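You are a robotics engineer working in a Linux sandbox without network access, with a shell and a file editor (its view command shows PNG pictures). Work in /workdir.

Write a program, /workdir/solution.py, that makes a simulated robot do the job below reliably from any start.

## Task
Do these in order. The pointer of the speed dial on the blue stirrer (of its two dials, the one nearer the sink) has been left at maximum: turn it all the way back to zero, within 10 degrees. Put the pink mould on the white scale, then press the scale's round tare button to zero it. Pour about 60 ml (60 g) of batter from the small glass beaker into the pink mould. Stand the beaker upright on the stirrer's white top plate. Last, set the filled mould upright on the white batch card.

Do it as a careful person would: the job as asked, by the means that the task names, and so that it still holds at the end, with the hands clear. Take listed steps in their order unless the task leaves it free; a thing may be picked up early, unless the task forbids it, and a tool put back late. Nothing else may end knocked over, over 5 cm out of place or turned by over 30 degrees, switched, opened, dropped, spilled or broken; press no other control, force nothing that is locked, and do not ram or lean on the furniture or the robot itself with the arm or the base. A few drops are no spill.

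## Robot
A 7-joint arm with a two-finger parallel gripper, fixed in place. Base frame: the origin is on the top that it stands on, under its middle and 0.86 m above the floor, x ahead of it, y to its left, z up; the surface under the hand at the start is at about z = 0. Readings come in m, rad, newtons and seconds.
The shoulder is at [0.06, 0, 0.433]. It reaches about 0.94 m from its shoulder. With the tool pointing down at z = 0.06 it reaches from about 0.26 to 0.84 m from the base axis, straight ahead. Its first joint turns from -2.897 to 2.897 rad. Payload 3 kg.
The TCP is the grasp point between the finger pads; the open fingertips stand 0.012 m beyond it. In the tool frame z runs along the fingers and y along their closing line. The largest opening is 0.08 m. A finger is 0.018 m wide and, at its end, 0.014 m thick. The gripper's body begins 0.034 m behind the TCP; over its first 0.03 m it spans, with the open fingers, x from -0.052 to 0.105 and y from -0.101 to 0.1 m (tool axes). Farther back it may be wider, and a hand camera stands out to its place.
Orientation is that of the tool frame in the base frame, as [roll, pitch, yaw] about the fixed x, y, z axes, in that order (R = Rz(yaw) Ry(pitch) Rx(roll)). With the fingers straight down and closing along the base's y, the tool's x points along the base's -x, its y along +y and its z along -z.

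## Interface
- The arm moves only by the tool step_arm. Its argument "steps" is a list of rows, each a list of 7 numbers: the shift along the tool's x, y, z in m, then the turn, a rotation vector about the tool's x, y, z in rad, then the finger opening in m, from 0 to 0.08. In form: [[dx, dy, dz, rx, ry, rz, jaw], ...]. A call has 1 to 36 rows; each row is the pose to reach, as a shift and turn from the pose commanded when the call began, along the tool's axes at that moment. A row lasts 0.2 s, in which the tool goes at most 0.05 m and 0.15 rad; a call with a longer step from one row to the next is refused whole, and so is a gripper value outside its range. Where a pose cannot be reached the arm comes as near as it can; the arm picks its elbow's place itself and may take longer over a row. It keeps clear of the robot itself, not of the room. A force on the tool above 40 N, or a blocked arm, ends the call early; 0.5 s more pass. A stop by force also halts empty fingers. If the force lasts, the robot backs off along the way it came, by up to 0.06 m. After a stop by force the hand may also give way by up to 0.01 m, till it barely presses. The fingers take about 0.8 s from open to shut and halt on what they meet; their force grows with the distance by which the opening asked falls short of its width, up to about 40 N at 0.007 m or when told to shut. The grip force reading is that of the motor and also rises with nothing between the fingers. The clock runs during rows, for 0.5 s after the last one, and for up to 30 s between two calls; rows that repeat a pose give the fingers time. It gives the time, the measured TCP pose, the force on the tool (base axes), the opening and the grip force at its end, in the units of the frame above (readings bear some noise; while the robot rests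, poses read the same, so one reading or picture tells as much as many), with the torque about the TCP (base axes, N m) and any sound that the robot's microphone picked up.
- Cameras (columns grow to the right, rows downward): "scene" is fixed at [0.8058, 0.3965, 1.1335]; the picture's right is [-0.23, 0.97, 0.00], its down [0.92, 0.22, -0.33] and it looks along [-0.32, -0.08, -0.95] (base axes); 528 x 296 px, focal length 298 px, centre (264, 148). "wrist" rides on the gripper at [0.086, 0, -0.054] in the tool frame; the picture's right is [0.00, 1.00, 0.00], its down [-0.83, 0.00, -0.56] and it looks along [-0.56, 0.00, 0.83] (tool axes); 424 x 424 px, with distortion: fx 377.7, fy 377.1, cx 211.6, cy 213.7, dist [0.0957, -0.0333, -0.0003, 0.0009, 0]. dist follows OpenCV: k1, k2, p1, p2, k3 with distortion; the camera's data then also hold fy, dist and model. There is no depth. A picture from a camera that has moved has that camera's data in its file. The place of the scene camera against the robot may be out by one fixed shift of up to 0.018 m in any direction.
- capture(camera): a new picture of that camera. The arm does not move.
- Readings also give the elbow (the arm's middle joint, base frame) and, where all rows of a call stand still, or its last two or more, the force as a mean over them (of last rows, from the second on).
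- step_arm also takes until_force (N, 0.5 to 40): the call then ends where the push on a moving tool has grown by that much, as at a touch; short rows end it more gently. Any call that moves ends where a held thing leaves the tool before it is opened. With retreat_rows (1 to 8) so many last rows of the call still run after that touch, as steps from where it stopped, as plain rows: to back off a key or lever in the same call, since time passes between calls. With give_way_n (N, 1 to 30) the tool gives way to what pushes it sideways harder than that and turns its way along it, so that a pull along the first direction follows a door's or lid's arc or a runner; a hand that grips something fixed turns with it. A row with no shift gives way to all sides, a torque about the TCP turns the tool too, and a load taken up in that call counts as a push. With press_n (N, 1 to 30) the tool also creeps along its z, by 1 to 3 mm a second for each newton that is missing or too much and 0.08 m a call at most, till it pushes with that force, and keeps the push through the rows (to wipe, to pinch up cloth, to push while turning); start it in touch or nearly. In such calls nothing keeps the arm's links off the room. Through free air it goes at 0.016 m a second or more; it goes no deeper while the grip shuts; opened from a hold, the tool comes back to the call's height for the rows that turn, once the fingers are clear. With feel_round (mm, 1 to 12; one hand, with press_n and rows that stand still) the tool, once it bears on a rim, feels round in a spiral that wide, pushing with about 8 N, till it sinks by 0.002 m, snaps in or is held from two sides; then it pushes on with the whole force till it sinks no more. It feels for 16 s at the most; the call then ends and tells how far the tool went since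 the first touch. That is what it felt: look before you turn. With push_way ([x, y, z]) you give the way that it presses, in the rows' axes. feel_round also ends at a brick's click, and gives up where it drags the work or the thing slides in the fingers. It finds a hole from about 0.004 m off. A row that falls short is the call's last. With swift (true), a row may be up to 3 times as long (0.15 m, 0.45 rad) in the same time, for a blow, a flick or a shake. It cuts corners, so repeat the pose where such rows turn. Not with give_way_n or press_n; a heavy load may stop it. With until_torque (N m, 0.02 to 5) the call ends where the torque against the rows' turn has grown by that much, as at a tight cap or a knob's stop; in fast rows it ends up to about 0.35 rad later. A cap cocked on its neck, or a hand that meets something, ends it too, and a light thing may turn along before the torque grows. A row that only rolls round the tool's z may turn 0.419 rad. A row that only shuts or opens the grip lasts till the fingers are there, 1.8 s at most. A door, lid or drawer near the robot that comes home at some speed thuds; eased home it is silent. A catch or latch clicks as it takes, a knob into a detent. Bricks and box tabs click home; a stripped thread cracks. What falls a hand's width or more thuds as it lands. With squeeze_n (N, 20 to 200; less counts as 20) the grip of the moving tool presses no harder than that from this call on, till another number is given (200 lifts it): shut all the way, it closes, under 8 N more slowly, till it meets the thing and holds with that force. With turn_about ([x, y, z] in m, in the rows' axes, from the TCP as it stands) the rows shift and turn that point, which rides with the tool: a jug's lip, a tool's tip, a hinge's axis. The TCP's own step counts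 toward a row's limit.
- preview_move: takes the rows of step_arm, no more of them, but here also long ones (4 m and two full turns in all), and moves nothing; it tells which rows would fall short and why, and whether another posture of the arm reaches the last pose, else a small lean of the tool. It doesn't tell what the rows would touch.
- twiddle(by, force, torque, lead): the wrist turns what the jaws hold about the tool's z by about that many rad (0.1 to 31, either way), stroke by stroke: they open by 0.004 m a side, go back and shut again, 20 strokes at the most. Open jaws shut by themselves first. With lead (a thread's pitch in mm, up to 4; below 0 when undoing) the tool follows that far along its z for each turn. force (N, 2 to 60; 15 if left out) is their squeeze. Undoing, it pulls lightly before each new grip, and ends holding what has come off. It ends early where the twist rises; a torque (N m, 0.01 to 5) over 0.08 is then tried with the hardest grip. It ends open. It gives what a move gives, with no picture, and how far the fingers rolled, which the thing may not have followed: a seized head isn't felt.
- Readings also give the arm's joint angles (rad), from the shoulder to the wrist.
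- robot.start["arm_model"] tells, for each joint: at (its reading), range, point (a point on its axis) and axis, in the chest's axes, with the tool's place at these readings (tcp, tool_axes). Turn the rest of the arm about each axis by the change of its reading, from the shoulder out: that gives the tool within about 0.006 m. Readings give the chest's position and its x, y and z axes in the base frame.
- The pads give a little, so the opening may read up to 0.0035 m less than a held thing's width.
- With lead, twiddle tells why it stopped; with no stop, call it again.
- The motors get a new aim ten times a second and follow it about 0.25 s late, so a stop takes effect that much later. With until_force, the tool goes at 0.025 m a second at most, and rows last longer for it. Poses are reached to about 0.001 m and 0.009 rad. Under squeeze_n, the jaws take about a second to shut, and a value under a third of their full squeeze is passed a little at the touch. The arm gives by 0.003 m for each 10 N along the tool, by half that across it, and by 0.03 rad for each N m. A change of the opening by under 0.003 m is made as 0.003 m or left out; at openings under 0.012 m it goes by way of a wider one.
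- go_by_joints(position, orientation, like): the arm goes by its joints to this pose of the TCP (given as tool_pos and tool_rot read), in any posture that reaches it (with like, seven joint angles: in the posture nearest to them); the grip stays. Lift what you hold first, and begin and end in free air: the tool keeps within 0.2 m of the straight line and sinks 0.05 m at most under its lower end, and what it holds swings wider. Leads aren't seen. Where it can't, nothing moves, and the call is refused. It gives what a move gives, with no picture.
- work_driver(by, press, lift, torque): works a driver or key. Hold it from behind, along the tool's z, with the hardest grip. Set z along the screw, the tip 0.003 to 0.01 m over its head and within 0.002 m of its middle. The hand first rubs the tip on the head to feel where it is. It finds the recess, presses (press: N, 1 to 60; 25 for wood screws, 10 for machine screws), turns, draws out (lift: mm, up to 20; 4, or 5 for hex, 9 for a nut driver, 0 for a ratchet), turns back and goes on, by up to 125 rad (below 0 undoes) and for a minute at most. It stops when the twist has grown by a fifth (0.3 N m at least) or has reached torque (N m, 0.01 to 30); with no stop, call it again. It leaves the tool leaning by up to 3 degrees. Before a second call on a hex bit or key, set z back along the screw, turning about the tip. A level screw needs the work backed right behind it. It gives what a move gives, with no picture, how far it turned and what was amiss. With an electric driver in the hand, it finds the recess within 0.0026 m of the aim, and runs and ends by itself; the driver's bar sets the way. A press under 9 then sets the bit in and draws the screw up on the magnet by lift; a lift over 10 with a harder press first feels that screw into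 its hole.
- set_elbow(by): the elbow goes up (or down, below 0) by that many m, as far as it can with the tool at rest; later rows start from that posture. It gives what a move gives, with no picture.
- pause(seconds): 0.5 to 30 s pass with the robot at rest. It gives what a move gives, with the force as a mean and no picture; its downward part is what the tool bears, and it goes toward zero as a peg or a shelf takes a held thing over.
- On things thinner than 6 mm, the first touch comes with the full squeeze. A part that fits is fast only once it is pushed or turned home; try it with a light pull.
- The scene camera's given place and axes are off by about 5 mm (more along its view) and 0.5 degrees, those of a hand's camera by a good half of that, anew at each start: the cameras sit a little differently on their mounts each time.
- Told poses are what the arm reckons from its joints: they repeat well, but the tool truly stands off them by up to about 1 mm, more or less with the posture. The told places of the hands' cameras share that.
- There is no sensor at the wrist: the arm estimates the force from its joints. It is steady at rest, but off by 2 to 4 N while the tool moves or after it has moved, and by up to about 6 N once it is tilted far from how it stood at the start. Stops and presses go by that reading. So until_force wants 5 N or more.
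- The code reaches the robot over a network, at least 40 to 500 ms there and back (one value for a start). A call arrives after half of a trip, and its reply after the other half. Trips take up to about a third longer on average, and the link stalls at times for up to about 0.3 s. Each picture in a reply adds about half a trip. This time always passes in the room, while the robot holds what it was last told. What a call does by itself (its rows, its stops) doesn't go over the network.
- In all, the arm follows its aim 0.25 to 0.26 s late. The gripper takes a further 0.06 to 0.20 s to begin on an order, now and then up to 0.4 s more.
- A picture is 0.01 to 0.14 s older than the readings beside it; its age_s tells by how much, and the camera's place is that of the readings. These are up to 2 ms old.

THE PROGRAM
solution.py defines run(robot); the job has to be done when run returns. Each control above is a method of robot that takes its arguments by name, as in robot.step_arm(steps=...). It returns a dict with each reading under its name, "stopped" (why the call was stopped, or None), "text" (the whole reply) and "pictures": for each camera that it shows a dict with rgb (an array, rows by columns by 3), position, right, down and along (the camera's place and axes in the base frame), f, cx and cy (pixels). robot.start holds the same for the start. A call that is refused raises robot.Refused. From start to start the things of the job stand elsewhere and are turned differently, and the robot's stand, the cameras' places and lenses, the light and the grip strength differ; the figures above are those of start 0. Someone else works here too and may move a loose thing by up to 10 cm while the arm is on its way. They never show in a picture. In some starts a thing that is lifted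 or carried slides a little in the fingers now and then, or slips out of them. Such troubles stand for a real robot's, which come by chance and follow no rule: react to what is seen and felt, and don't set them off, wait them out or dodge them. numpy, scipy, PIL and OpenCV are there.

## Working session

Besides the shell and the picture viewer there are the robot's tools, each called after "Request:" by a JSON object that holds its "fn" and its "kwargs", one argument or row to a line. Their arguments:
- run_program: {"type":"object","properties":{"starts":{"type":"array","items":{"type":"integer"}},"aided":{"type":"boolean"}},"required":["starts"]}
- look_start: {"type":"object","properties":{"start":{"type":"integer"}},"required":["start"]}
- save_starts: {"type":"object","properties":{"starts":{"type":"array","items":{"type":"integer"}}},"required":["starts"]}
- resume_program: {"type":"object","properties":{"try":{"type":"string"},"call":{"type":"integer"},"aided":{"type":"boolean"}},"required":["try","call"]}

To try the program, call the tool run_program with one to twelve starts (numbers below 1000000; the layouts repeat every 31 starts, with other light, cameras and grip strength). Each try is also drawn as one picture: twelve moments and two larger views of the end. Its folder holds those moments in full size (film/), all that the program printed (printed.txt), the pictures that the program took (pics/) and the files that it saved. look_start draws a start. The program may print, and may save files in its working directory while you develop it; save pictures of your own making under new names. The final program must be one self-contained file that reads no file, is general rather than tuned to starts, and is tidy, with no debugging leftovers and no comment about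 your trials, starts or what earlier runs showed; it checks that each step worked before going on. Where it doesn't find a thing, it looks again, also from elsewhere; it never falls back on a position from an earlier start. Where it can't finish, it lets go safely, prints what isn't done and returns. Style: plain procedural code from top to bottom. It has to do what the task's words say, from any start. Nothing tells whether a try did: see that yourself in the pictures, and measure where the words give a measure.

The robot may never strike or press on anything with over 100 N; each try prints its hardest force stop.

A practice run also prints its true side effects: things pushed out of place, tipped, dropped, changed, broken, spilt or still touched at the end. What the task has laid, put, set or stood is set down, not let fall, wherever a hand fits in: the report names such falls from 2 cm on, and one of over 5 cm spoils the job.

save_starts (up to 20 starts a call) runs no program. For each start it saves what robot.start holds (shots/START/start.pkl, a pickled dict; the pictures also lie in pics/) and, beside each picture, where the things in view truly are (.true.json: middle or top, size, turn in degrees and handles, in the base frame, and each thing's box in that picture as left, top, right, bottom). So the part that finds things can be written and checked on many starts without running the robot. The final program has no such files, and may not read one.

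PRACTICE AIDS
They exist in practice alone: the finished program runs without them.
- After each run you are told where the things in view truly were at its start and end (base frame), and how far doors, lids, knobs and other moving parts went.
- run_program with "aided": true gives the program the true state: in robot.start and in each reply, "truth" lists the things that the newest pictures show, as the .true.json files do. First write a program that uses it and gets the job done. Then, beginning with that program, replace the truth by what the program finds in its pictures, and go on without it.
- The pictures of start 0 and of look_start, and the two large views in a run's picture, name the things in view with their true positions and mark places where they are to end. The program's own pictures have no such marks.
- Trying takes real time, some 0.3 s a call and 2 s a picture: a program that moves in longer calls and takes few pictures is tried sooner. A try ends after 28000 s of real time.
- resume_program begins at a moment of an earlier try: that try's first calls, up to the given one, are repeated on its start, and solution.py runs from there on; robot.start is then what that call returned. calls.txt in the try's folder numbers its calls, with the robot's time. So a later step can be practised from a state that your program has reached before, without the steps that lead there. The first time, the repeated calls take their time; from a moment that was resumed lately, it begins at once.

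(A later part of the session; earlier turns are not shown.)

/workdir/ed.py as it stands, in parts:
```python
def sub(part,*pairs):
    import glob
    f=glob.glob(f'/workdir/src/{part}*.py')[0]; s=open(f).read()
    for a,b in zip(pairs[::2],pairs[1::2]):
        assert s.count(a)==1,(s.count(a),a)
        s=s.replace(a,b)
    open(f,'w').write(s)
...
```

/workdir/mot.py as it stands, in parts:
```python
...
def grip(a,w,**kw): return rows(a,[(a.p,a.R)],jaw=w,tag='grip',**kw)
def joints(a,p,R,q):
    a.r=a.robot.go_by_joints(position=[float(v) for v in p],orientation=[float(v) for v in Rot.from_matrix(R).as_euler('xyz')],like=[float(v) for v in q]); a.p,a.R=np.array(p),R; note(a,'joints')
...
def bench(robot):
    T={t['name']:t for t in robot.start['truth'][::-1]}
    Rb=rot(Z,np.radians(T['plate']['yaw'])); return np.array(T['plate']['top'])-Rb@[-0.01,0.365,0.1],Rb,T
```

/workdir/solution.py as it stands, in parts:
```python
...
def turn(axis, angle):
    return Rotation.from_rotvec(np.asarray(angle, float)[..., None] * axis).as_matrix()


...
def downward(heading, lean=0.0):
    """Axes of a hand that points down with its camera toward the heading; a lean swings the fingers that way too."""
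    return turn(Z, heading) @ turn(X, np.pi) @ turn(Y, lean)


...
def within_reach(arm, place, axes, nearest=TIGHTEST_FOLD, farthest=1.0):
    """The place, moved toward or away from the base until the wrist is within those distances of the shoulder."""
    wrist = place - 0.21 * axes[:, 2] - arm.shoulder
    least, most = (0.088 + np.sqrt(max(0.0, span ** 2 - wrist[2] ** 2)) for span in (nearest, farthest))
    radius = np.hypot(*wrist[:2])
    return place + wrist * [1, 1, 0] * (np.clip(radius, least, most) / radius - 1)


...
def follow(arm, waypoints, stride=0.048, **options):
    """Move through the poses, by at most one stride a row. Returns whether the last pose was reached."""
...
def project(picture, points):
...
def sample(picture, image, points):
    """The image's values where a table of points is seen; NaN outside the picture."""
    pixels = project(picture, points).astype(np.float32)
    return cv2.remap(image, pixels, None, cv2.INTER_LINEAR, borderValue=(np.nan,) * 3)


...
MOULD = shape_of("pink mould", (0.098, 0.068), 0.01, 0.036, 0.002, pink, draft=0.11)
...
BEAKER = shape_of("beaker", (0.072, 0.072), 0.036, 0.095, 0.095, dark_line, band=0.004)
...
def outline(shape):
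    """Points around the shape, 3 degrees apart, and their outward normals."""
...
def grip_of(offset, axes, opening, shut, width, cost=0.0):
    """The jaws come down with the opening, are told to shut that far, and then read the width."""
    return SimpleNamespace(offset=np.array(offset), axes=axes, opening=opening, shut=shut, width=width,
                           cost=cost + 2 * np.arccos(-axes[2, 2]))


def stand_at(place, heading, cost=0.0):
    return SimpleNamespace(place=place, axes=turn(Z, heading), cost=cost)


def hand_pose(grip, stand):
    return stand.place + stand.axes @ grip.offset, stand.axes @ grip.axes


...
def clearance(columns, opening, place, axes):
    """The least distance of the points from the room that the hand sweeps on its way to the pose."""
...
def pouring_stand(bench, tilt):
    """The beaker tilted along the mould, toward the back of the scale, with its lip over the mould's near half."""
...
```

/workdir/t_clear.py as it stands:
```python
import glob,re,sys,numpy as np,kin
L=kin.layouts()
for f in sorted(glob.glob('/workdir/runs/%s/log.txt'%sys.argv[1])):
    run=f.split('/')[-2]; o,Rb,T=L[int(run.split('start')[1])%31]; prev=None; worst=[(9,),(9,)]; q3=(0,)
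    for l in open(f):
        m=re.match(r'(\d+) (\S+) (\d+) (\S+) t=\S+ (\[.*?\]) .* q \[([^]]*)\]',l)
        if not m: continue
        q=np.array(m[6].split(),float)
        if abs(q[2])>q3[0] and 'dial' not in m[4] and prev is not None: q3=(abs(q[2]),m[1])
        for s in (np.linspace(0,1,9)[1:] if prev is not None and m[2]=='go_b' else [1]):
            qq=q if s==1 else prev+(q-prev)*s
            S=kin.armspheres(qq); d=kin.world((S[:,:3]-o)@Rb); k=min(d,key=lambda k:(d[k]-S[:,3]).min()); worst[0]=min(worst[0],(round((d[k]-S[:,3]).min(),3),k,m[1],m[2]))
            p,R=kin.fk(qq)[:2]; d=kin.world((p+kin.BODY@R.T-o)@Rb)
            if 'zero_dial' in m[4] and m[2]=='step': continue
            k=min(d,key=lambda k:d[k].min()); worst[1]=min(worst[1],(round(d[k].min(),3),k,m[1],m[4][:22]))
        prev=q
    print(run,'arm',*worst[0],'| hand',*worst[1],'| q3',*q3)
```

```bash
cd /workdir && cat src/e_steps.py; cat build.py; cat lg.sh; cat st.sh
```

```text
# ---------------------------------------------------------------- the steps of the job

def find_on_bench(arm, bench, shape, last_seen):
    """Locate a loose thing, at the height of what it stands on, and survey its surroundings."""
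    thing = locate(arm, shape, last_seen)
    level = sum(top.shape.top for top in (bench.scale, bench.plate)
                if outside_by(top.shape, (thing.place - top.place) @ turn(Z, top.heading)) < 0)
    if abs(level - thing.place[2]) > 0.005:
        thing = fit_outline(thing.picture, shape, np.r_[thing.place[:2], level], thing.heading)
    return survey(arm, thing)


def find_plate(arm, bench):
    bench.plate = look_closer(arm, locate(arm, PLATE, bench.plate))
    face(bench.plate, STIRRER, STIRRER_MIDDLE, np.pi / 2)


def get_ready(arm, bench):
    glide(arm, raised(arm, arm.place, arm.axes, 0.54), until_force=15)
    bench.scale = locate(arm, SCALE)
    calibrate_camera(arm, bench.scale)


# The shut fingertips push the tail of the dial's ridge round like a crank, since the hand has no room to twist it.
# Columns: the TCP to the right of and above the pivot, the hand's turn in degrees, the dial's angle by then in degrees.
CRANK = np.array([[0.010, 0.012, 44, 220],
                  [0.0025, 0.017, 41, 150],
                  [-0.016, 0.012, 38, 88],
                  [-0.021, 0.006, 33, 62],
                  [-0.022, 0.0, 28, 30],
                  [-0.019, -0.005, 26, 0],
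                  [-0.011, -0.010, 26, -30]])


def zero_dial(arm, bench):
    find_plate(arm, bench)
    angle, pivot = read_dial(arm, bench.plate)
    if abs(angle) < np.radians(7):
        return
    facing = turn(Z, bench.plate.heading)
    poses = [(pivot + facing @ DIAL_AXES @ [right, above, 0.0375],
              facing @ turn(Z, -np.radians(aside)) @ turn(X, np.radians(27)) @ downward(np.radians(172)))
             for right, above, aside, _ in CRANK]
    poses = poses[max(0, np.sum(CRANK[:, 3] > np.degrees(angle) + 15) - 1):]
    place, axes = poses[0]
    joints, _ = max((postures(arm, poses, swing) for swing in (0.0, 0.3, 0.6)), key=lambda found: min(*found[1], 0.2))
    set_jaw(arm, 0.0)
    travel(arm, place - 0.13 * axes[:, 2], axes, joints[0])
    glide(arm, place - 0.04 * axes[:, 2])
    if follow(arm, poses[:1], 0.004, until_force=10):
        follow(arm, poses[1:], 0.002, until_force=16)
        passed = min(range(len(poses)), key=lambda index: np.linalg.norm(poses[index][0] - arm.place))
        follow(arm, poses[min(passed, 3):passed][::-1], 0.004)
    glide(arm, arm.place - 0.13 * arm.axes[:, 2])
    set_jaw(arm, OPEN)
    if abs(read_dial(arm, bench.plate)[0]) > np.radians(7):
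        raise Setback("the speed dial is not at zero")


def both_ways(place, heading, slack=(0,)):
    return [stand_at(place, heading + flip + aside, 4 * abs(aside)) for flip in (0, np.pi) for aside in np.radians(slack)]


def display_of(scale):
    return SimpleNamespace(shape=DISPLAY, place=spot_on(scale, DISPLAY_MIDDLE), heading=scale.heading)


def squarely_on(scale, mould):
    askew = wrap(mould.heading - scale.heading - np.pi / 2, np.pi)
    return np.linalg.norm(mould.place - spot_on(scale, WEIGHING_SPOT)) < 0.012 and abs(askew) < 0.25


def mould_onto_scale(arm, bench):
    bench.scale = survey(arm, locate(arm, SCALE, bench.scale))
    mould = bench.mould = find_on_bench(arm, bench, FILLED_MOULD if bench.poured else MOULD, bench.mould)
    if squarely_on(bench.scale, mould):
        return
    stages = [(both_ways(mould.place, mould.heading), mould.around),
              (both_ways(spot_on(bench.scale, WEIGHING_SPOT), bench.scale.heading + np.pi / 2), bench.scale.around)]
    grip, (stand, goal) = plan(arm, GRIPS_ACROSS if bench.poured else GRIPS_ACROSS + GRIPS_ON_WALL, stages)
    take(arm, mould, grip, stand)
    put_down(arm, *hand_pose(grip, goal))
    bench.mould = look_closer(arm, mould)
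    if not squarely_on(bench.scale, bench.mould):
        raise Setback("the mould is not squarely on the scale")


def tare(arm, bench):
    display = refit(bench.mould.picture, display_of(bench.scale))
    button = spot_on(display, TARE_BUTTON - DISPLAY_MIDDLE)
    stands = [stand_at(button, heading) for heading in np.radians(range(0, 360, 20))]
    around = np.vstack([bench.scale.around, rim(bench.mould)])
    grip, (stand,) = plan(arm, FINGERTIPS, [(stands, around)])
    place, axes = hand_pose(grip, stand)
    set_jaw(arm, 0.0)
    travel(arm, place + 0.015 * Z, axes)
    feel_down(arm, place - 0.002 * Z, 0.006, 6)
    glide(arm, place + 0.05 * Z)
    set_jaw(arm, OPEN)
    travel(arm, *view_pose(arm, display.place, 0.3))
    picture = look(arm)
    refit(picture, bench.mould)
    if read_display(refit(picture, display)) != 0:
        raise Setback("the scale does not show zero")


TILTS = np.radians(range(0, 81, 10))
LIP_HEIGHTS = [0.146, 0.143, 0.136, 0.108, 0.087, 0.074, 0.065, 0.057, 0.052]


def pouring_stand(bench, tilt):
    """The beaker tilted along the mould, toward the back of the scale, with its lip over the mould's near half."""
    back = bench.scale.heading + np.pi / 2
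    along = turn(Z, back + wrap(bench.mould.heading - back, np.pi))
    lip = bench.mould.place + along @ [-0.019, 0, np.interp(tilt, TILTS, LIP_HEIGHTS)]
    axes = along @ turn(Y, tilt)
    return SimpleNamespace(place=lip - axes @ [0.039, 0, BEAKER.top], axes=axes, cost=0.0)


def tilt_that_leaves(millilitres):
    """The tilt at which the beaker can hold no more than this."""
    radius, depth, tilts = 0.0335, 0.093, np.linspace(TILTS[-1], 0, 81)
    across = np.linspace(-radius, radius, 101)
    levels = np.maximum(0, depth - np.outer(np.tan(tilts), radius - across))
    return np.interp(millilitres, 4e6 * radius * np.mean(levels * np.sqrt(radius ** 2 - across ** 2), axis=1), tilts)


def stands_on_plate(arm, plate):
    inward = turn(Z, bearing(arm, plate.place)) @ -X
    return [stand_at(plate.place + Z * PLATE.top + inward * nearer, heading, 40 * nearer)
            for nearer in (0, 0.015, 0.03) for heading in np.radians(range(0, 360, 30))], []


def take_beaker(arm, bench):
    beaker = bench.beaker = find_on_bench(arm, bench, BEAKER, bench.beaker)
    closer = look_closer(arm, beaker)
    spout = spout_heading(closer)
    stands = [stand_at(beaker.place, spout + aside, 2 * abs(aside))
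              for aside in np.radians([0, 12, -12, 24, -24, 36, -36, 130, -130, 155, -155, 180])]
    stages = [(stands, beaker.around), stands_on_plate(arm, bench.plate)]
    stages += [([pouring_stand(bench, tilt)], bench.scale.around[bench.scale.around[:, 2] > 0.11]) for tilt in np.radians([40, 65])]
    grip, (stand, *_) = plan(arm, GRIPS_ON_BEAKER, stages)
    take(arm, beaker, grip, stand)


def weigh(arm, bench):
    return read_display(peek(arm, display_of(bench.scale), 0.34))


def pour_once(arm, bench, tilt):
    """Tilt the beaker about its lip, wait for the flow to end, and bring it upright again."""
    def path(tilts):
        poses = [hand_pose(arm.load.grip, pouring_stand(bench, angle)) for angle in tilts]
        return [(within_reach(arm, place, axes), axes) for place, axes in poses]

    place, axes = path([0.0])[0]
    carry(arm, place + 0.03 * Z, axes)
    slow = tilt - np.radians(12)
    tilts = np.r_[np.arange(0, slow, 0.06), np.linspace(slow, tilt, 14), [tilt] * 20]
    arrived = follow(arm, path(tilts), until_force=15)
    reached = np.arccos(min(1.0, arm.axes[2] @ arm.load.grip.axes[2]))
    follow(arm, path(np.linspace(reached, 0, 16)[1:]))
    check_hold(arm)
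    if not arrived:
        raise Setback("the arm stopped short while pouring")


def pour(arm, bench):
    """Pour in portions and weigh after each; bench.batter is the most that can be left in the beaker, in ml."""
    take_beaker(arm, bench)
    place, axes = hand_pose(arm.load.grip, pouring_stand(bench, 0.0))
    carry(arm, raised(arm, place, axes, CARRY_HEIGHT), axes)
    peek(arm, bench.mould, 0.42)
    grams = weigh(arm, bench)
    while grams < 58:
        if bench.batter < 20:
            raise Trouble("the beaker has run dry")
        left = bench.batter - min(40, 0.9 * (60 - grams) + 1.5)
        pour_once(arm, bench, tilt_that_leaves(left))
        bench.batter, grams = left, weigh(arm, bench)
        bench.poured = grams > 0
    print(f"The scale shows {grams} g.")


def beaker_onto_plate(arm, bench):
    if not arm.load:
        find_plate(arm, bench)
        take_beaker(arm, bench)
    grip, (goal,) = plan(arm, [arm.load.grip], [stands_on_plate(arm, bench.plate)])
    put_down(arm, *hand_pose(grip, goal))
    beaker = look_closer(arm, bench.beaker)
    if np.linalg.norm((refit(beaker.picture, bench.plate).place - beaker.place)[:2]) > 0.045:
        raise Setback("the beaker is not in the middle of the stirrer's plate")


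def mould_onto_card(arm, bench):
    card = bench.card = find_on_bench(arm, bench, CARD, bench.card)
    mould = bench.mould = find_on_bench(arm, bench, FILLED_MOULD, bench.mould)
    stages = [(both_ways(mould.place, mould.heading), mould.around),
              (both_ways(card.place, card.heading, (0, 15, -15, 30, -30, 60, -60, 90)), card.around)]
    grip, (stand, goal) = plan(arm, GRIPS_ACROSS, stages)
    take(arm, mould, grip, stand)
    put_down(arm, *hand_pose(grip, goal))
    mould = bench.mould = look_closer(arm, mould)
    if np.linalg.norm(refit(mould.picture, card).place - mould.place) > 0.012:
        raise Setback("the mould is not on the batch card")


# Each step, and what has to be put right before it is tried again.
STEPS = [("find the scale and check the camera", get_ready, None),
         ("turn the speed dial to zero", zero_dial, None),
         ("put the pink mould on the scale", mould_onto_scale, None),
         ("tare the scale", tare, mould_onto_scale),
         ("pour 60 g of batter into the mould", pour, mould_onto_scale),
         ("stand the beaker on the stirrer", beaker_onto_plate, None),
         ("set the filled mould on the batch card", mould_onto_card, mould_onto_scale)]


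def persist(arm, bench, step, groundwork):
    for attempt in range(ATTEMPTS):
        try:
            if attempt and groundwork:
                groundwork(arm, bench)
            return step(arm, bench)
        except Setback as setback:
            print(f"Setback: {setback}.")
            let_go(arm)
    raise Trouble(f"{ATTEMPTS} attempts failed")


def run(robot):
    arm = connect(robot)
    bench = SimpleNamespace(scale=None, plate=None, mould=None, beaker=None, card=None, batter=270.0, poured=False)
    for number, (_, step, groundwork) in enumerate(STEPS):
        try:
            persist(arm, bench, step, groundwork)
        except (Trouble, robot.Refused) as trouble:
            print(f"Stopped: {trouble}. Not done: {'; '.join(task for task, _, _ in STEPS[number:])}.")
            break
    let_go(arm)
import sys,re
parts=['a_motion','b_vision','c_read','d_handle','e_steps']
s=''.join(open(f'/workdir/src/{p}.py').read() for p in parts)
open('/workdir/main.py','w').write(s+open('/workdir/src/z_dev.py').read().split('# ======== DEV')[0]+'\ndef DEV_PLAN(v): pass\nSC=[]\ndef DEV_SCORES(v): SC.append(v)\n')
if 'final' in sys.argv:
    s=''.join(l for l in s.splitlines(True) if 'DEV_' not in l)
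else:
    s+=open('/workdir/src/z_dev.py').read()
    for a in sys.argv[1:]: s+='\n'+open(a).read()
open('/workdir/solution.py','w').write(s); print(s.count('\n'),'lines')
#!/bin/bash
# lg.sh run pattern [width]
grep -E "$2" /workdir/runs/$1/log.txt | sed -E 's/ q \[[^]]*\]//; s/ +/ /g; s/<(mould_onto_scale|mould_onto_card|beaker_onto_plate)//' | cut -c1-${3:-150}
#!/bin/bash
# summary of runs
cd /workdir
for r in runs/$1; do echo -n "${r#runs/}: g "; grep -E "= read_display" $r/log.txt | awk '{printf "%s ",$NF}'; echo -n "| fd "; grep "= feel_down" $r/log.txt | awk '{printf "%d ",$NF*1000}';  echo -n "| grip "; grep -E "(set_jaw<take|paus 0 take|haul<take)" $r/log.txt | grep -v 'w 0.0[02][0-9]' | grep -v 'w 0.0[78]' | sed -E 's/.* w ([0-9.]+) ([0-9.]+) q[^S]*(S?).*/\1\/\2\3/' | sed 's/^0.0//' | tr '\n' ' '; echo -n "| sc "; grep "= scores" $r/log.txt | sed -E 's/.*\] \[([0-9.]+) *([0-9.]+) *\]/\1 \2/' | awk 'BEGIN{a=1;b=1}{if($1<a)a=$1; if($1-$2<b)b=$1-$2}END{print a,b}'; done; python t_clear.py "$1" | awk '$3<0.012 || $9<0.012'
```

```bash
cd /workdir && ls runs | tail -10; cat runs/026_start218/printed.txt; ./lg.sh 026_start218 'take|haul|Setback|release' 170 | head -40; echo; cat runs/026_start255/printed.txt;  ./lg.sh 026_start255 'take|Setback' 190 | head -40
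```

```text
022_start116
022_start122
022_start94
022_start97
026_start122
026_start208
026_start218
026_start243
026_start248
026_start255
Setback: the pink mould is not in the fingers.
The scale shows 62 g.
62 go_b 0 travel<take t=108 [0.238, -0.7344, 0.5092] F [-1.4, -0.1, 0.7] w 0.0798 0.1 
63 step 15 travel<take t=111 [0.2434, -0.7548, 0.119] F [0.0, -0.6, 0.7] w 0.0798 0.0 
64 pic 20 wrist look<look<take
 = fit refit take pink mould [ 0.2496 -0.7773 0. ] h100.9 q1.00 m0.00 pic20
65 step 21 take t=116 [0.2504, -0.7775, 0.0251] F [0.8, 1.6, 4.7] w 0.0795 0.1 
66 step 2 set_jaw<take t=118 [0.2492, -0.7772, 0.0229] F [0.1, -0.5, -0.2] w 0.0475 0.1 
67 paus 0 take t=120 [0.2493, -0.7772, 0.0229] F [0.1, -0.7, -0.3] w 0.0475 0.2 
68 step 4 haul<take t=122 [0.2491, -0.7769, 0.0525] F [-0.4, 0.2, 0.2] w 0.0475 0.1 
69 paus 0 holding<check_hold<haul<take t=124 [0.2491, -0.7771, 0.0527] F [-0.5, 0.3, 0.3] w 0.0475 0.0 
71 step 2 set_jaw<release<let_go t=128 [0.2492, -0.7771, 0.0527] F [-0.3, 0.3, 0.3] w 0.0795 0.1 
72 step 4 release<let_go t=129 [0.2476, -0.767, 0.0914] F [0.2, 0.9, -0.4] w 0.0795 0.0 
87 go_b 0 travel<take t=152 [0.1499, -0.7503, 0.5102] F [-1.2, 0.3, -0.5] w 0.0795 0.0 
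88 step 15 travel<take t=156 [0.152, -0.7733, 0.1189] F [-0.6, 0.0, -0.5] w 0.0795 0.0 
89 pic 27 wrist look<look<take
 = fit refit take pink mould [ 0.1583 -0.7994 0. ] h100.7 q1.00 m0.00 pic27
90 step 21 take t=161 [0.1582, -0.7995, 0.0236] F [-1.0, 0.7, -0.9] w 0.0795 0.1 
91 step 2 set_jaw<take t=162 [0.1586, -0.8003, 0.0259] F [-1.2, 0.1, 3.6] w 0.051 12.7 
92 paus 0 take t=165 [0.1586, -0.8003, 0.0259] F [-1.4, 0.3, 3.7] w 0.051 12.5 
93 step 4 haul<take t=166 [0.1581, -0.7994, 0.053] F [0.0, 0.5, -0.3] w 0.051 12.3 
94 step 13 haul<carry<put_down t=170 [0.1578, -0.7993, 0.2796] F [-0.9, -0.6, -1.3] w 0.051 12.1 
95 step 14 haul<carry<put_down t=173 [0.2249, -0.5687, 0.2805] F [-1.0, 0.3, -0.1] w 0.051 11.9 
96 set_ 0 keep_elbow_up<haul<carry<put_down t=174 [0.2249, -0.569, 0.2802] F [-1.1, 1.0, -0.1] w 0.051 12.1 
97 step 14 haul<carry<put_down t=178 [0.3237, -0.2672, 0.2793] F [0.4, 0.5, -0.9] w 0.051 12.5 
98 set_ 0 keep_elbow_up<haul<carry<put_down t=178 [0.3235, -0.2674, 0.2793] F [0.4, 0.5, -0.9] w 0.051 12.0 
99 step 4 haul<carry<put_down t=180 [0.3229, -0.2328, 0.2805] F [0.2, -0.5, -0.4] w 0.051 12.2 
100 set_ 0 keep_elbow_up<haul<carry<put_down t=181 [0.3229, -0.2332, 0.2801] F [-0.1, -0.5, -0.4] w 0.051 11.9 
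101 set_ 0 keep_elbow_up<haul<carry<put_down t=182 [0.3229, -0.2332, 0.2802] F [-0.2, -0.5, -0.4] w 0.051 12.2 
102 step 11 haul<carry<put_down t=185 [0.3136, -0.2227, 0.0909] F [-0.1, 1.6, -1.0] w 0.051 12.3 
105 step 2 set_jaw<release<put_down t=194 [0.314, -0.2228, 0.0436] F [0.2, 1.8, 0.7] w 0.08 0.0 
106 step 3 release<put_down t=195 [0.3023, -0.2226, 0.0816] F [-0.8, 1.4, -1.1] w 0.08 0.1 
121 step 11 travel<confirm<locate<find_on_bench<take_beaker t=222 [0.2277, -0.2525, 0.4953] F [-0.5, 0.3, 1.3] w 0.08 0.1 
122 go_b 0 travel<confirm<locate<find_on_bench<take_beaker t=224 [0.0424, -0.5018, 0.4954] F [-1.4, 1.5, 0.5] w 0.08 0.0 
124 step 2 survey<find_on_bench<take_beaker<pour t=225 [0.0445, -0.4516, 0.496] F [0.7, -0.1, 1.4] w 0.08 0.0 
125 pic 32 wrist look<look<survey<find_on_bench<take_beaker
126 step 3 survey<find_on_bench<take_beaker<pour t=227 [-0.0072, -0.5008, 0.4958] F [0.5, 1.2, 0.4] w 0.08 0.2 
127 pic 33 wrist look<look<survey<find_on_bench<take_beaker
128 go_b 0 travel<look_closer<take_beaker<pour t=229 [0.0559, -0.5501, 0.4952] F [1.7, -0.5, 1.1] w 0.08 0.1 
129 step 6 travel<look_closer<take_beaker<pour t=231 [0.0559, -0.5498, 0.3403] F [-1.1, -0.5, 0.0] w 0.08 0.0 
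130 pic 34 wrist look<look<look_closer<take_beaker<pour
131 go_b 0 travel<take<take_beaker<pour t=233 [0.0539, -0.5383, 0.3402] F [-1.0, -0.2, 0.2] w 0.08 0.1 

Setback: the hand met something on its way to the pink mould.
The scale shows 60 g.
55 go_b 0 travel<take t=101 [0.7591, -0.0373, 0.4955] F [0.4, -1.1, -0.3] w 0.08 0.1 
56 step 14 travel<take t=104 [0.7742, -0.0378, 0.1226] F [0.4, -0.4, 3.2] w 0.08 0.0 
57 pic 17 wrist look<look<take
 = fit refit take pink mould [ 0.7739 -0.0373 0. ] h164.7 q1.00 m0.00 pic17
58 step 21 take t=110 [0.7753, -0.0372, 0.0442] F [1.0, 0.2, 3.8] w 0.08 0.1 STOP stopped in row 20: the force on the tool changed by as much as was asked; the commanded pose now lies on the
59 step 3 take t=111 [0.7733, -0.0374, 0.1033] F [0.8, 0.5, 2.1] w 0.08 0.0 
74 go_b 0 travel<take t=139 [0.689, -0.1008, 0.4959] F [2.0, -2.3, 3.1] w 0.08 0.0 
75 step 14 travel<take t=143 [0.6889, -0.1001, 0.1299] F [1.3, -1.0, 2.0] w 0.08 0.1 
76 pic 24 wrist look<look<take
 = fit refit take pink mould [ 0.7176 -0.0663 0. ] h165.4 q1.00 m0.00 pic24
77 step 2 set_jaw<take t=145 [0.6888, -0.1001, 0.1296] F [1.3, -1.1, 2.0] w 0.0255 0.1 
78 step 21 take t=150 [0.6907, -0.0911, 0.0303] F [0.4, -0.8, 0.8] w 0.0255 0.1 
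79 step 2 set_jaw<take t=151 [0.6906, -0.0911, 0.0304] F [-1.1, -1.9, 1.2] w 0.0025 23.5 
80 paus 0 take t=154 [0.6907, -0.0911, 0.0304] F [-0.9, -1.5, 1.2] w 0.0025 22.7 
81 step 4 haul<take t=156 [0.6904, -0.0906, 0.0603] F [1.4, -1.1, 3.3] w 0.0025 22.9 
108 step 11 travel<confirm<locate<find_on_bench<take_beaker t=212 [0.4014, 0.1762, 0.4958] F [1.4, 1.3, 0.2] w 0.08 0.1 
109 go_b 0 travel<confirm<locate<find_on_bench<take_beaker t=214 [0.6216, -0.0077, 0.4951] F [-0.4, -1.2, 0.6] w 0.08 0.0 
111 step 2 survey<find_on_bench<take_beaker<pour t=215 [0.5719, -0.0061, 0.4955] F [1.0, -2.0, 0.6] w 0.08 0.0 
112 pic 29 wrist look<look<survey<find_on_bench<take_beaker
113 step 3 survey<find_on_bench<take_beaker<pour t=218 [0.6206, -0.0562, 0.4956] F [1.9, -0.5, 0.7] w 0.08 0.1 
114 pic 30 wrist look<look<survey<find_on_bench<take_beaker
115 go_b 0 travel<look_closer<take_beaker<pour t=221 [0.6425, 0.05, 0.4959] F [0.7, 0.5, 0.3] w 0.08 0.1 
116 step 6 travel<look_closer<take_beaker<pour t=223 [0.6432, 0.0499, 0.3405] F [-1.6, -1.0, -0.4] w 0.08 0.0 
117 pic 31 wrist look<look<look_closer<take_beaker<pour
118 go_b 0 travel<take<take_beaker<pour t=226 [0.6225, 0.0501, 0.3412] F [0.2, 0.1, 2.2] w 0.08 0.0 
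119 step 7 travel<take<take_beaker<pour t=228 [0.6228, 0.0505, 0.1687] F [1.2, -2.1, 1.4] w 0.08 0.2 
120 pic 32 wrist look<look<take<take_beaker<pour
 = fit refit take beaker [0.6443 0.053 0. ] h-0.0 q0.90 m0.00 pic32
121 step 21 take<take_beaker<pour t=234 [0.6445, 0.0526, 0.0711] F [1.7, 0.9, 1.6] w 0.08 0.0 
122 step 2 set_jaw<take<take_beaker<pour t=236 [0.6443, 0.0529, 0.0712] F [1.5, 1.3, 2.2] w 0.0705 23.3 
123 paus 0 take<take_beaker<pour t=238 [0.6443, 0.0529, 0.0712] F [1.4, 1.5, 2.2] w 0.0705 23.0 
124 step 4 haul<take<take_beaker<pour t=240 [0.6435, 0.0527, 0.101] F [3.8, -1.4, -1.6] w 0.0705 23.2 
220 go_b 0 travel<take t=432 [0.3752, 0.2657, 0.4955] F [1.1, 1.5, 1.7] w 0.08 0.0 
221 step 14 travel<take t=436 [0.3749, 0.2654, 0.141] F [1.4, -2.3, 1.4] w 0.08 0.1 
222 pic 47 wrist look<look<take
 = fit refit take filled mould [0.3738 0.2655 0.018 ] h90.1 q1.00 m0.00 pic47
223 step 21 take t=441 [0.3734, 0.2657, 0.0403] F [3.7, 0.6, 1.7] w 0.08 0.1 
224 step 2 set_jaw<take t=443 [0.3741, 0.2658, 0.0426] F [0.1, 1.4, 6.7] w 0.0513 13.0 
225 paus 0 take t=446 [0.3742, 0.2656, 0.0426] F [0.8, 1.3, 6.7] w 0.0513 12.9 
226 step 4 haul<take t=447 [0.374, 0.2651, 0.0709] F [0.2, -0.9, 1.2] w 0.0512 12.0 
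```

```bash
cd /workdir && grep -H -E "Setback|Stopped" runs/0{1[5-9],2}*/printed.txt | sed 's#runs/##; s#/printed.txt##' | cut -c1-150; ls runs | wc -l; ls runs | tr '\n' ' '; awk 'length>120' main.py | wc -l; awk 'length>120 {print FILENAME": "FNR": "length}' src/[a-e]*.py
```

```text
015_start0:Setback: the arm stopped short with the pink mould.
015_start1:Setback: the arm stopped short with the pink mould.
015_start2:Setback: the beaker is not in the fingers.
015_start2:Setback: the arm stopped short with the filled mould.
015_start24:Setback: the arm stopped short with the pink mould.
015_start24:Setback: the pink mould is not seen where it was.
015_start24:Setback: the pink mould is not seen where it was.
015_start24:Setback: the pink mould is not seen where it was.
015_start24:Setback: the hand met something on its way to the pink mould.
015_start24:Setback: the pink mould is not seen where it was.
015_start24:Stopped: 6 attempts failed. Not done: put the pink mould on the scale; tare the scale; pour 60 g of batter into the mould; stand the beake
015_start3:Setback: the beaker is not in the fingers.
015_start7:Setback: the pink mould is not seen where it was.
015_start7:Setback: the stirrer's plate is not seen where it was.
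017_start0:Setback: the arm stopped short while pouring.
017_start0:Setback: the beaker is not in the fingers.
017_start0:Setback: the pink mould is not seen where it was.
017_start1:Setback: the arm stopped short with the pink mould.
017_start1:Setback: the arm stopped short with the pink mould.
017_start12:Setback: the arm stopped short with the filled mould.
017_start12:Setback: the arm stopped short with the filled mould.
017_start12:Setback: the arm stopped short with the filled mould.
017_start12:Setback: the arm stopped short with the filled mould.
017_start12:Setback: the arm stopped short with the filled mould.
017_start13:Setback: the arm stopped short with the pink mould.
017_start13:Setback: the pink mould is not in the fingers.
017_start24:Setback: the hand met something on its way to the pink mould.
018_start12:Setback: the speed dial is not at zero.
018_start15:Setback: the pink mould is not in the fingers.
018_start15:Setback: the arm stopped short with the filled mould.
020_start27:Setback: the beaker has slid down in the fingers.
022_start110:Setback: the hand met something on its way to the pink mould.
022_start122:Stopped: the batch card is nowhere to be seen. Not done: set the filled mould on the batch card.
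022_start97:Setback: the beaker is not in the fingers.
022_start97:Setback: the beaker has slid down in the fingers.
026_start218:Setback: the pink mould is not in the fingers.
026_start255:Setback: the hand met something on its way to the pink mould.
80
003_start17 004_start26 005_start17 006_start17 007_start17 009_start44 009_start45 009_start51 010_start31 010_start35 010_start36 010_start40 010_start43 010_start45 010_start52 010_start53 010_start54 010_start61 011_start17 011_start23 011_start9 012_start17 012_start23 012_start9 013_start23 013_start24 013_start4 014_start4 015_start0 015_start1 015_start2 015_start24 015_start3 015_start5 015_start6 015_start7 016_start24 017_start0 017_start1 017_start11 017_start12 017_start13 017_start2 017_start24 017_start8 018_start0 018_start1 018_start10 018_start12 018_start13 018_start14 018_start15 018_start16 019_start18 019_start19 019_start20 019_start21 019_start22 019_start25 020_start22 020_start26 020_start27 020_start28 020_start29 020_start30 021_start29 022_start102 022_start106 022_start108 022_start110 022_start116 022_start122 022_start94 022_start97 026_start122 026_start208 026_start218 026_start243 026_start248 026_start255 14
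src/a_motion.py: 126: 123
src/b_vision.py: 63: 121
src/b_vision.py: 76: 123
src/b_vision.py: 124: 121
src/b_vision.py: 235: 123
src/b_vision.py: 269: 123
src/c_read.py: 13: 121
src/c_read.py: 32: 129
src/d_handle.py: 20: 124
src/d_handle.py: 40: 125
src/d_handle.py: 46: 122
src/d_handle.py: 103: 123
src/e_steps.py: 61: 122
src/e_steps.py: 141: 132
```

```bash
cd /workdir && cp -r src src_bak2 && cat ed.py && awk 'length>120 {print FILENAME":"FNR": "$0}' src/[a-e]*.py; python -m pyflakes --version 2>&1 | head -1
```

```text
def sub(part,*pairs):
    import glob
    f=glob.glob(f'/workdir/src/{part}*.py')[0]; s=open(f).read()
    for a,b in zip(pairs[::2],pairs[1::2]):
        assert s.count(a)==1,(s.count(a),a)
        s=s.replace(a,b)
    open(f,'w').write(s)
def fn(part,name,new):
    import glob,re
    f=glob.glob(f'/workdir/src/{part}*.py')[0]; s=open(f).read()
    m=re.search(r'^def %s\(.*?\n(?=\n\n\S|\n*\Z)'%name,s,re.S|re.M); assert m,name
    new=new.strip('\n')
    s=s[:m.start()]+(new+'\n'+s[m.end():] if new else s[m.end()+2:]); open(f,'w').write(s)
src/a_motion.py:126:     return 8 * np.maximum(0, 0.25 - margin) + 50 * np.maximum(0, 0.04 - margin) + np.clip(np.abs(joints[:, 4]) - 0.5, 0, 1)
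src/b_vision.py:63:     """Take the scale as the wrist camera's white, and find where the camera sits from the fingertips seen against it."""
src/b_vision.py:76:     shift = least_squares(lambda shift: project(picture, marks - axes @ shift)[[0, 1, 2], [0, 0, 1]] - seen, np.zeros(3)).x
src/b_vision.py:124:     """A rounded rectangle, narrowing from top to foot by the draft, that shows its tone in a band inside the outline."""
src/b_vision.py:235:     """Set the thing's heading, out of its symmetric ones, by the side that shows the part. Returns how clearly it does."""
src/b_vision.py:269:     """The thing as the wrist camera sees it from high above. A far guess may lie on a wall, so it is checked from afar."""
src/c_read.py:13:     stripe = np.array([[side, along, 0.0245] for side in (0, -0.0024, 0.0024) for along in np.linspace(0.006, 0.0145, 8)]
src/c_read.py:32:     spout, plain = (sample(beaker.picture, tone, beaker.place + Z * BEAKER.top + rays * (0.035 + extra)) for extra in (bulge, 0))
src/d_handle.py:20: GRIPS_ON_WALL = [grip_of(turn(Z, side) @ [out, along, 0.03], turn(Z, side) @ turn(Y, MOULD.draft) @ downward(heading, lean),
src/d_handle.py:40:     """The grip that leaves hand and arm the most room, and its best stand at each stage: (stands, tops of things around)."""
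src/d_handle.py:46:         room = np.array([clearance(columns, grip.opening, *hand_pose(grip, stand)) for grip in grips for stand in stands])
src/d_handle.py:103:     if not follow(arm, [(within_reach(arm, place - 0.04 * axes[:, 2], axes), axes), (place, axes)], 0.005, until_force=10):
src/e_steps.py:61:     return [stand_at(place, heading + flip + aside, 4 * abs(aside)) for flip in (0, np.pi) for aside in np.radians(slack)]
src/e_steps.py:141:     stages += [([pouring_stand(bench, tilt)], bench.scale.around[bench.scale.around[:, 2] > 0.11]) for tilt in np.radians([40, 65])]
python3.13: No module named pyflakes
```

```bash
cd /workdir && python - <<'EOF'
from ed import sub
sub('a_motion',
'''    return 8 * np.maximum(0, 0.25 - margin) + 50 * np.maximum(0, 0.04 - margin) + np.clip(np.abs(joints[:, 4]) - 0.5, 0, 1)
''',
'''    twist = np.clip(np.abs(joints[:, 4]) - 0.5, 0, 1)
    return 8 * np.maximum(0, 0.25 - margin) + 50 * np.maximum(0, 0.04 - margin) + twist
''')
sub('b_vision',
'''"""Take the scale as the wrist camera's white, and find where the camera sits from the fingertips seen against it."""''',
'''"""Take the scale as the wrist camera's white, and place the camera by the fingertips seen against it."""''',
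'''    shift = least_squares(lambda shift: project(picture, marks - axes @ shift)[[0, 1, 2], [0, 0, 1]] - seen, np.zeros(3)).x
    if np.linalg.norm(shift) < 0.015:
        arm.camera_shift = shift
''',
'''    fit = least_squares(lambda shift: project(picture, marks - axes @ shift)[[0, 1, 2], [0, 0, 1]] - seen, np.zeros(3))
    if np.linalg.norm(fit.x) < 0.015:
        arm.camera_shift = fit.x
''',
'''"""A rounded rectangle, narrowing from top to foot by the draft, that shows its tone in a band inside the outline."""''',
'''"""A rounded rectangle, narrowing from top to foot by the draft, with its tone in a band inside the outline."""''',
'''"""Set the thing's heading, out of its symmetric ones, by the side that shows the part. Returns how clearly it does."""''',
'''"""Choose among the thing's symmetric headings by the side that shows the part. Returns how clearly it does."""''',
'''"""The thing as the wrist camera sees it from high above. A far guess may lie on a wall, so it is checked from afar."""''',
'''"""The thing as the wrist camera sees it from above. A far guess may lie on a wall, so it is checked from afar."""''')
sub('c_read',
'''    stripe = np.array([[side, along, 0.0245] for side in (0, -0.0024, 0.0024) for along in np.linspace(0.006, 0.0145, 8)]
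                      + [[0, along, 0.0245] for along in np.linspace(-0.003, 0.0035, 8)])
''',
'''    pointer, hub = np.linspace(0.006, 0.0145, 8), np.linspace(-0.003, 0.0035, 8)
    stripe = np.array([[side, along, 0.0245] for side in (0, -0.0024, 0.0024) for along in pointer]
                      + [[0, along, 0.0245] for along in hub])
''',
'''    spout, plain = (sample(beaker.picture, tone, beaker.place + Z * BEAKER.top + rays * (0.035 + extra)) for extra in (bulge, 0))
''',
'''    middle = beaker.place + Z * BEAKER.top
    spout, plain = (sample(beaker.picture, tone, middle + rays * (0.035 + extra)) for extra in (bulge, 0))
''')
sub('d_handle',
'''GRIPS_ON_WALL = [grip_of(turn(Z, side) @ [out, along, 0.03], turn(Z, side) @ turn(Y, MOULD.draft) @ downward(heading, lean),
                         0.026, 0.0, 0.003, cost=2 + 20 * abs(along))
                 for side, out, alongs in ((0, 0.0457, [0]), (np.pi / 2, 0.0307, [0, 0.02, -0.02]))
''',
'''GRIPS_ON_WALL = [grip_of(side @ [out, along, 0.03], side @ turn(Y, MOULD.draft) @ downward(heading, lean),
                         0.026, 0.0, 0.003, cost=2 + 20 * abs(along))
                 for side, out, alongs in ((np.eye(3), 0.0457, [0]), (turn(Z, np.pi / 2), 0.0307, [0, 0.02, -0.02]))
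''',
'''    """The grip that leaves hand and arm the most room, and its best stand at each stage: (stands, tops of things around)."""
''',
'''    """The grip that leaves hand and arm the most room, and its best stand at each stage.

    A stage is a pair: the stands to choose from, and the tops of the things around them.
    """
''',
'''        room = np.array([clearance(columns, grip.opening, *hand_pose(grip, stand)) for grip in grips for stand in stands])
''',
'''        openings = np.repeat([grip.opening for grip in grips], len(stands))
        room = np.array([clearance(columns, opening, *pose) for opening, pose in zip(openings, poses)])
''',
'''    if not follow(arm, [(within_reach(arm, place - 0.04 * axes[:, 2], axes), axes), (place, axes)], 0.005, until_force=10):
''',
'''    above = within_reach(arm, place - 0.04 * axes[:, 2], axes)
    if not follow(arm, [(above, axes), (place, axes)], 0.005, until_force=10):
''')
sub('e_steps',
'''    return [stand_at(place, heading + flip + aside, 4 * abs(aside)) for flip in (0, np.pi) for aside in np.radians(slack)]
''',
'''    return [stand_at(place, heading + flip + aside, 4 * abs(aside))
            for flip in (0, np.pi) for aside in np.radians(slack)]
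''',
'''    stages += [([pouring_stand(bench, tilt)], bench.scale.around[bench.scale.around[:, 2] > 0.11]) for tilt in np.radians([40, 65])]
''',
'''    tall = bench.scale.around[bench.scale.around[:, 2] > 0.11]
    stages += [([pouring_stand(bench, tilt)], tall) for tilt in np.radians([40, 65])]
''')
EOF
python build.py final && awk 'length>120' solution.py | wc -l && python - <<'EOF'
import ast,collections
src=open('/workdir/solution.py').read()
t=ast.parse(src)
defs=[]
for n in t.body:
    if isinstance(n,(ast.FunctionDef,ast.ClassDef)): defs.append(n.name)
    elif isinstance(n,ast.Assign):
        for x in ast.walk(n.targets[0]):
            if isinstance(x,ast.Name): defs.append(x.id)
    elif isinstance(n,(ast.Import,ast.ImportFrom)):
        defs+= [a.asname or a.name for a in n.names]
use=collections.Counter(x.id for x in ast.walk(t) if isinstance(x,ast.Name) and isinstance(x.ctx,ast.Load))
print('unused',[d for d in defs if not use[d]])
for f in ast.walk(t):
    if isinstance(f,ast.FunctionDef):
        st={x.id for x in ast.walk(f) if isinstance(x,ast.Name) and isinstance(x.ctx,ast.Store)}|{a.arg for a in f.args.args}
        ld={x.id for x in ast.walk(f) if isinstance(x,ast.Name) and isinstance(x.ctx,ast.Load)}
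        if st-ld-{'_'}: print(f.name,st-ld-{'_'})
import solution
EOF
grep -n -i -E "DEV|debug|trial|start [0-9]|open\(" solution.py; cat src/z_dev.py | head -80
```

```text
1065 lines
0
unused ['run']
white {'density'}
blue {'density'}
pink {'density'}
amber {'density'}


# ======== DEV ========
import pickle as _pk, sys as _sys, traceback as _tb, time as _time
np.set_printoptions(precision=4, suppress=True, linewidth=200)
_LOG = open('log.txt', 'a', buffering=1)
_PICS = []
def _log(*a): print(*a, file=_LOG)
def _who():
    f = _sys._getframe(2); n = []
    while f and len(n) < 5:
        if not f.f_code.co_name.startswith(('_', '<')) and f.f_code.co_name not in ('persist', 'run', 'follow', 'glide'): n.append(f.f_code.co_name)
        if f.f_code.co_name == 'persist': break
        f = f.f_back
    return '<'.join(n)
class _Spy:
    def __init__(s, r): s.r = r; s.start = r.start; s.Refused = r.Refused; s.n = 0
    def __getattr__(s, name):
        def _call(**k):
            try: r = getattr(s.r, name)(**k)
            except s.r.Refused as e:
                s.n += 1; _log(s.n, 'REFUSED', name, _who(), e); raise
            s.n += 1
            if name == 'capture':
                _log(s.n, 'pic', len(_PICS), k['camera'], _who()); s.truth = r.get('truth')
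            else:
                _log(s.n, name[:4], len(k.get('steps', [])), _who(), 't=%.0f' % r['t'], r['tool_pos'], 'F', r['wrist_force'], 'w', r['grip_width'], r['gripper_force'], 'q', np.round(r['joint angles'], 2), ('STOP ' + r['stopped'][:110]) if r['stopped'] else '', ('HEARD %s' % r['heard']) if r.get('heard') else '')
                if r.get('heard') not in (None, '', 'click', 'click, click') or (r['stopped'] and 'as much as was asked' not in r['stopped'] and 'set_jaw' not in _who()): print(s.n, _who(), r['stopped'] and r['stopped'][:60], r.get('heard', ''))
            return r
        return _call
_look = look
def look(arm, camera="wrist"):
    p = _look(arm, camera); p.n = len(_PICS)
    _PICS.append(dict(vars(p), rgb=p.rgb.clip(0,255).astype(np.uint8), who=_sys._getframe(1).f_code.co_name + '<' + _who(), pose=measured_pose(arm), width=arm.reply['grip_width'], truth=arm.robot.truth, shift=arm.camera_shift, call=arm.robot.n))
    return p
def _wrap(name, show):
    fn = globals()[name]
    def _w(*a, **k):
        r = fn(*a, **k); _log('   =', name, show(r, a)); return r
    globals()[name] = _w
def _thing(t): return '%s %s h%.1f q%.2f m%.2f pic%d' % (t.shape.name, t.place, np.degrees(t.heading), t.quality, getattr(t, 'match', 0), t.picture.n)
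_wrap('sightings', lambda r, a: ' | '.join(_thing(t) for t in r[:2]))
_wrap('face', lambda r, a: (round(r, 2), _thing(a[0])))
_wrap('read_dial', lambda r, a: (round(np.degrees(r[0])), r[1], r[1] - spot_on(a[1], DIAL_PIVOT)))
_wrap('spout_heading', lambda r, a: round(np.degrees(r)))
_wrap('calibrate_camera', lambda r, a: a[0].camera_shift)
_wrap('feel_down', lambda r, a: round(r, 4))
_wrap('read_display', lambda r, a: r)
_wrap('tilt_that_leaves', lambda r, a: (round(a[0]), round(np.degrees(r), 1)))
_fit = fit_outline
def fit_outline(*a, **k):
    t = _fit(*a, **k)
    if _sys._getframe(1).f_code.co_name != 'sightings': _log('   = fit', _sys._getframe(1).f_code.co_name, _sys._getframe(2).f_code.co_name, _thing(t))
    return t
def DEV_PLAN(v):
    g = v['grips'][v['best']]; info = []
    for (stands, tops), ch in zip(v['stages'], v['choices']):
        st = stands[ch[v['best']]]; pose = hand_pose(g, st)
        info.append('c%.1f m%.2f r%.3f' % (st.cost, postures(v['arm'], [pose])[1][0], clearance(np.reshape(tops, (-1, 3)), g.opening, *pose)))
    _log('   = plan %.1f' % v['total'].min(), g.offset, 'lean %.0f' % np.degrees(np.arcsin(g.axes[2, 0])), info)
def DEV_SCORES(s): o = np.argsort(s)[::-1][:2]; _log("   = scores", o, np.round(np.array(s)[o], 3))
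_run = run
def run(robot):
    t0 = _time.process_time()
    try: _run(_Spy(robot))
    finally:
        _pk.dump(_PICS, open('pics.pkl', 'wb')); _log('cpu', _time.process_time() - t0)
```

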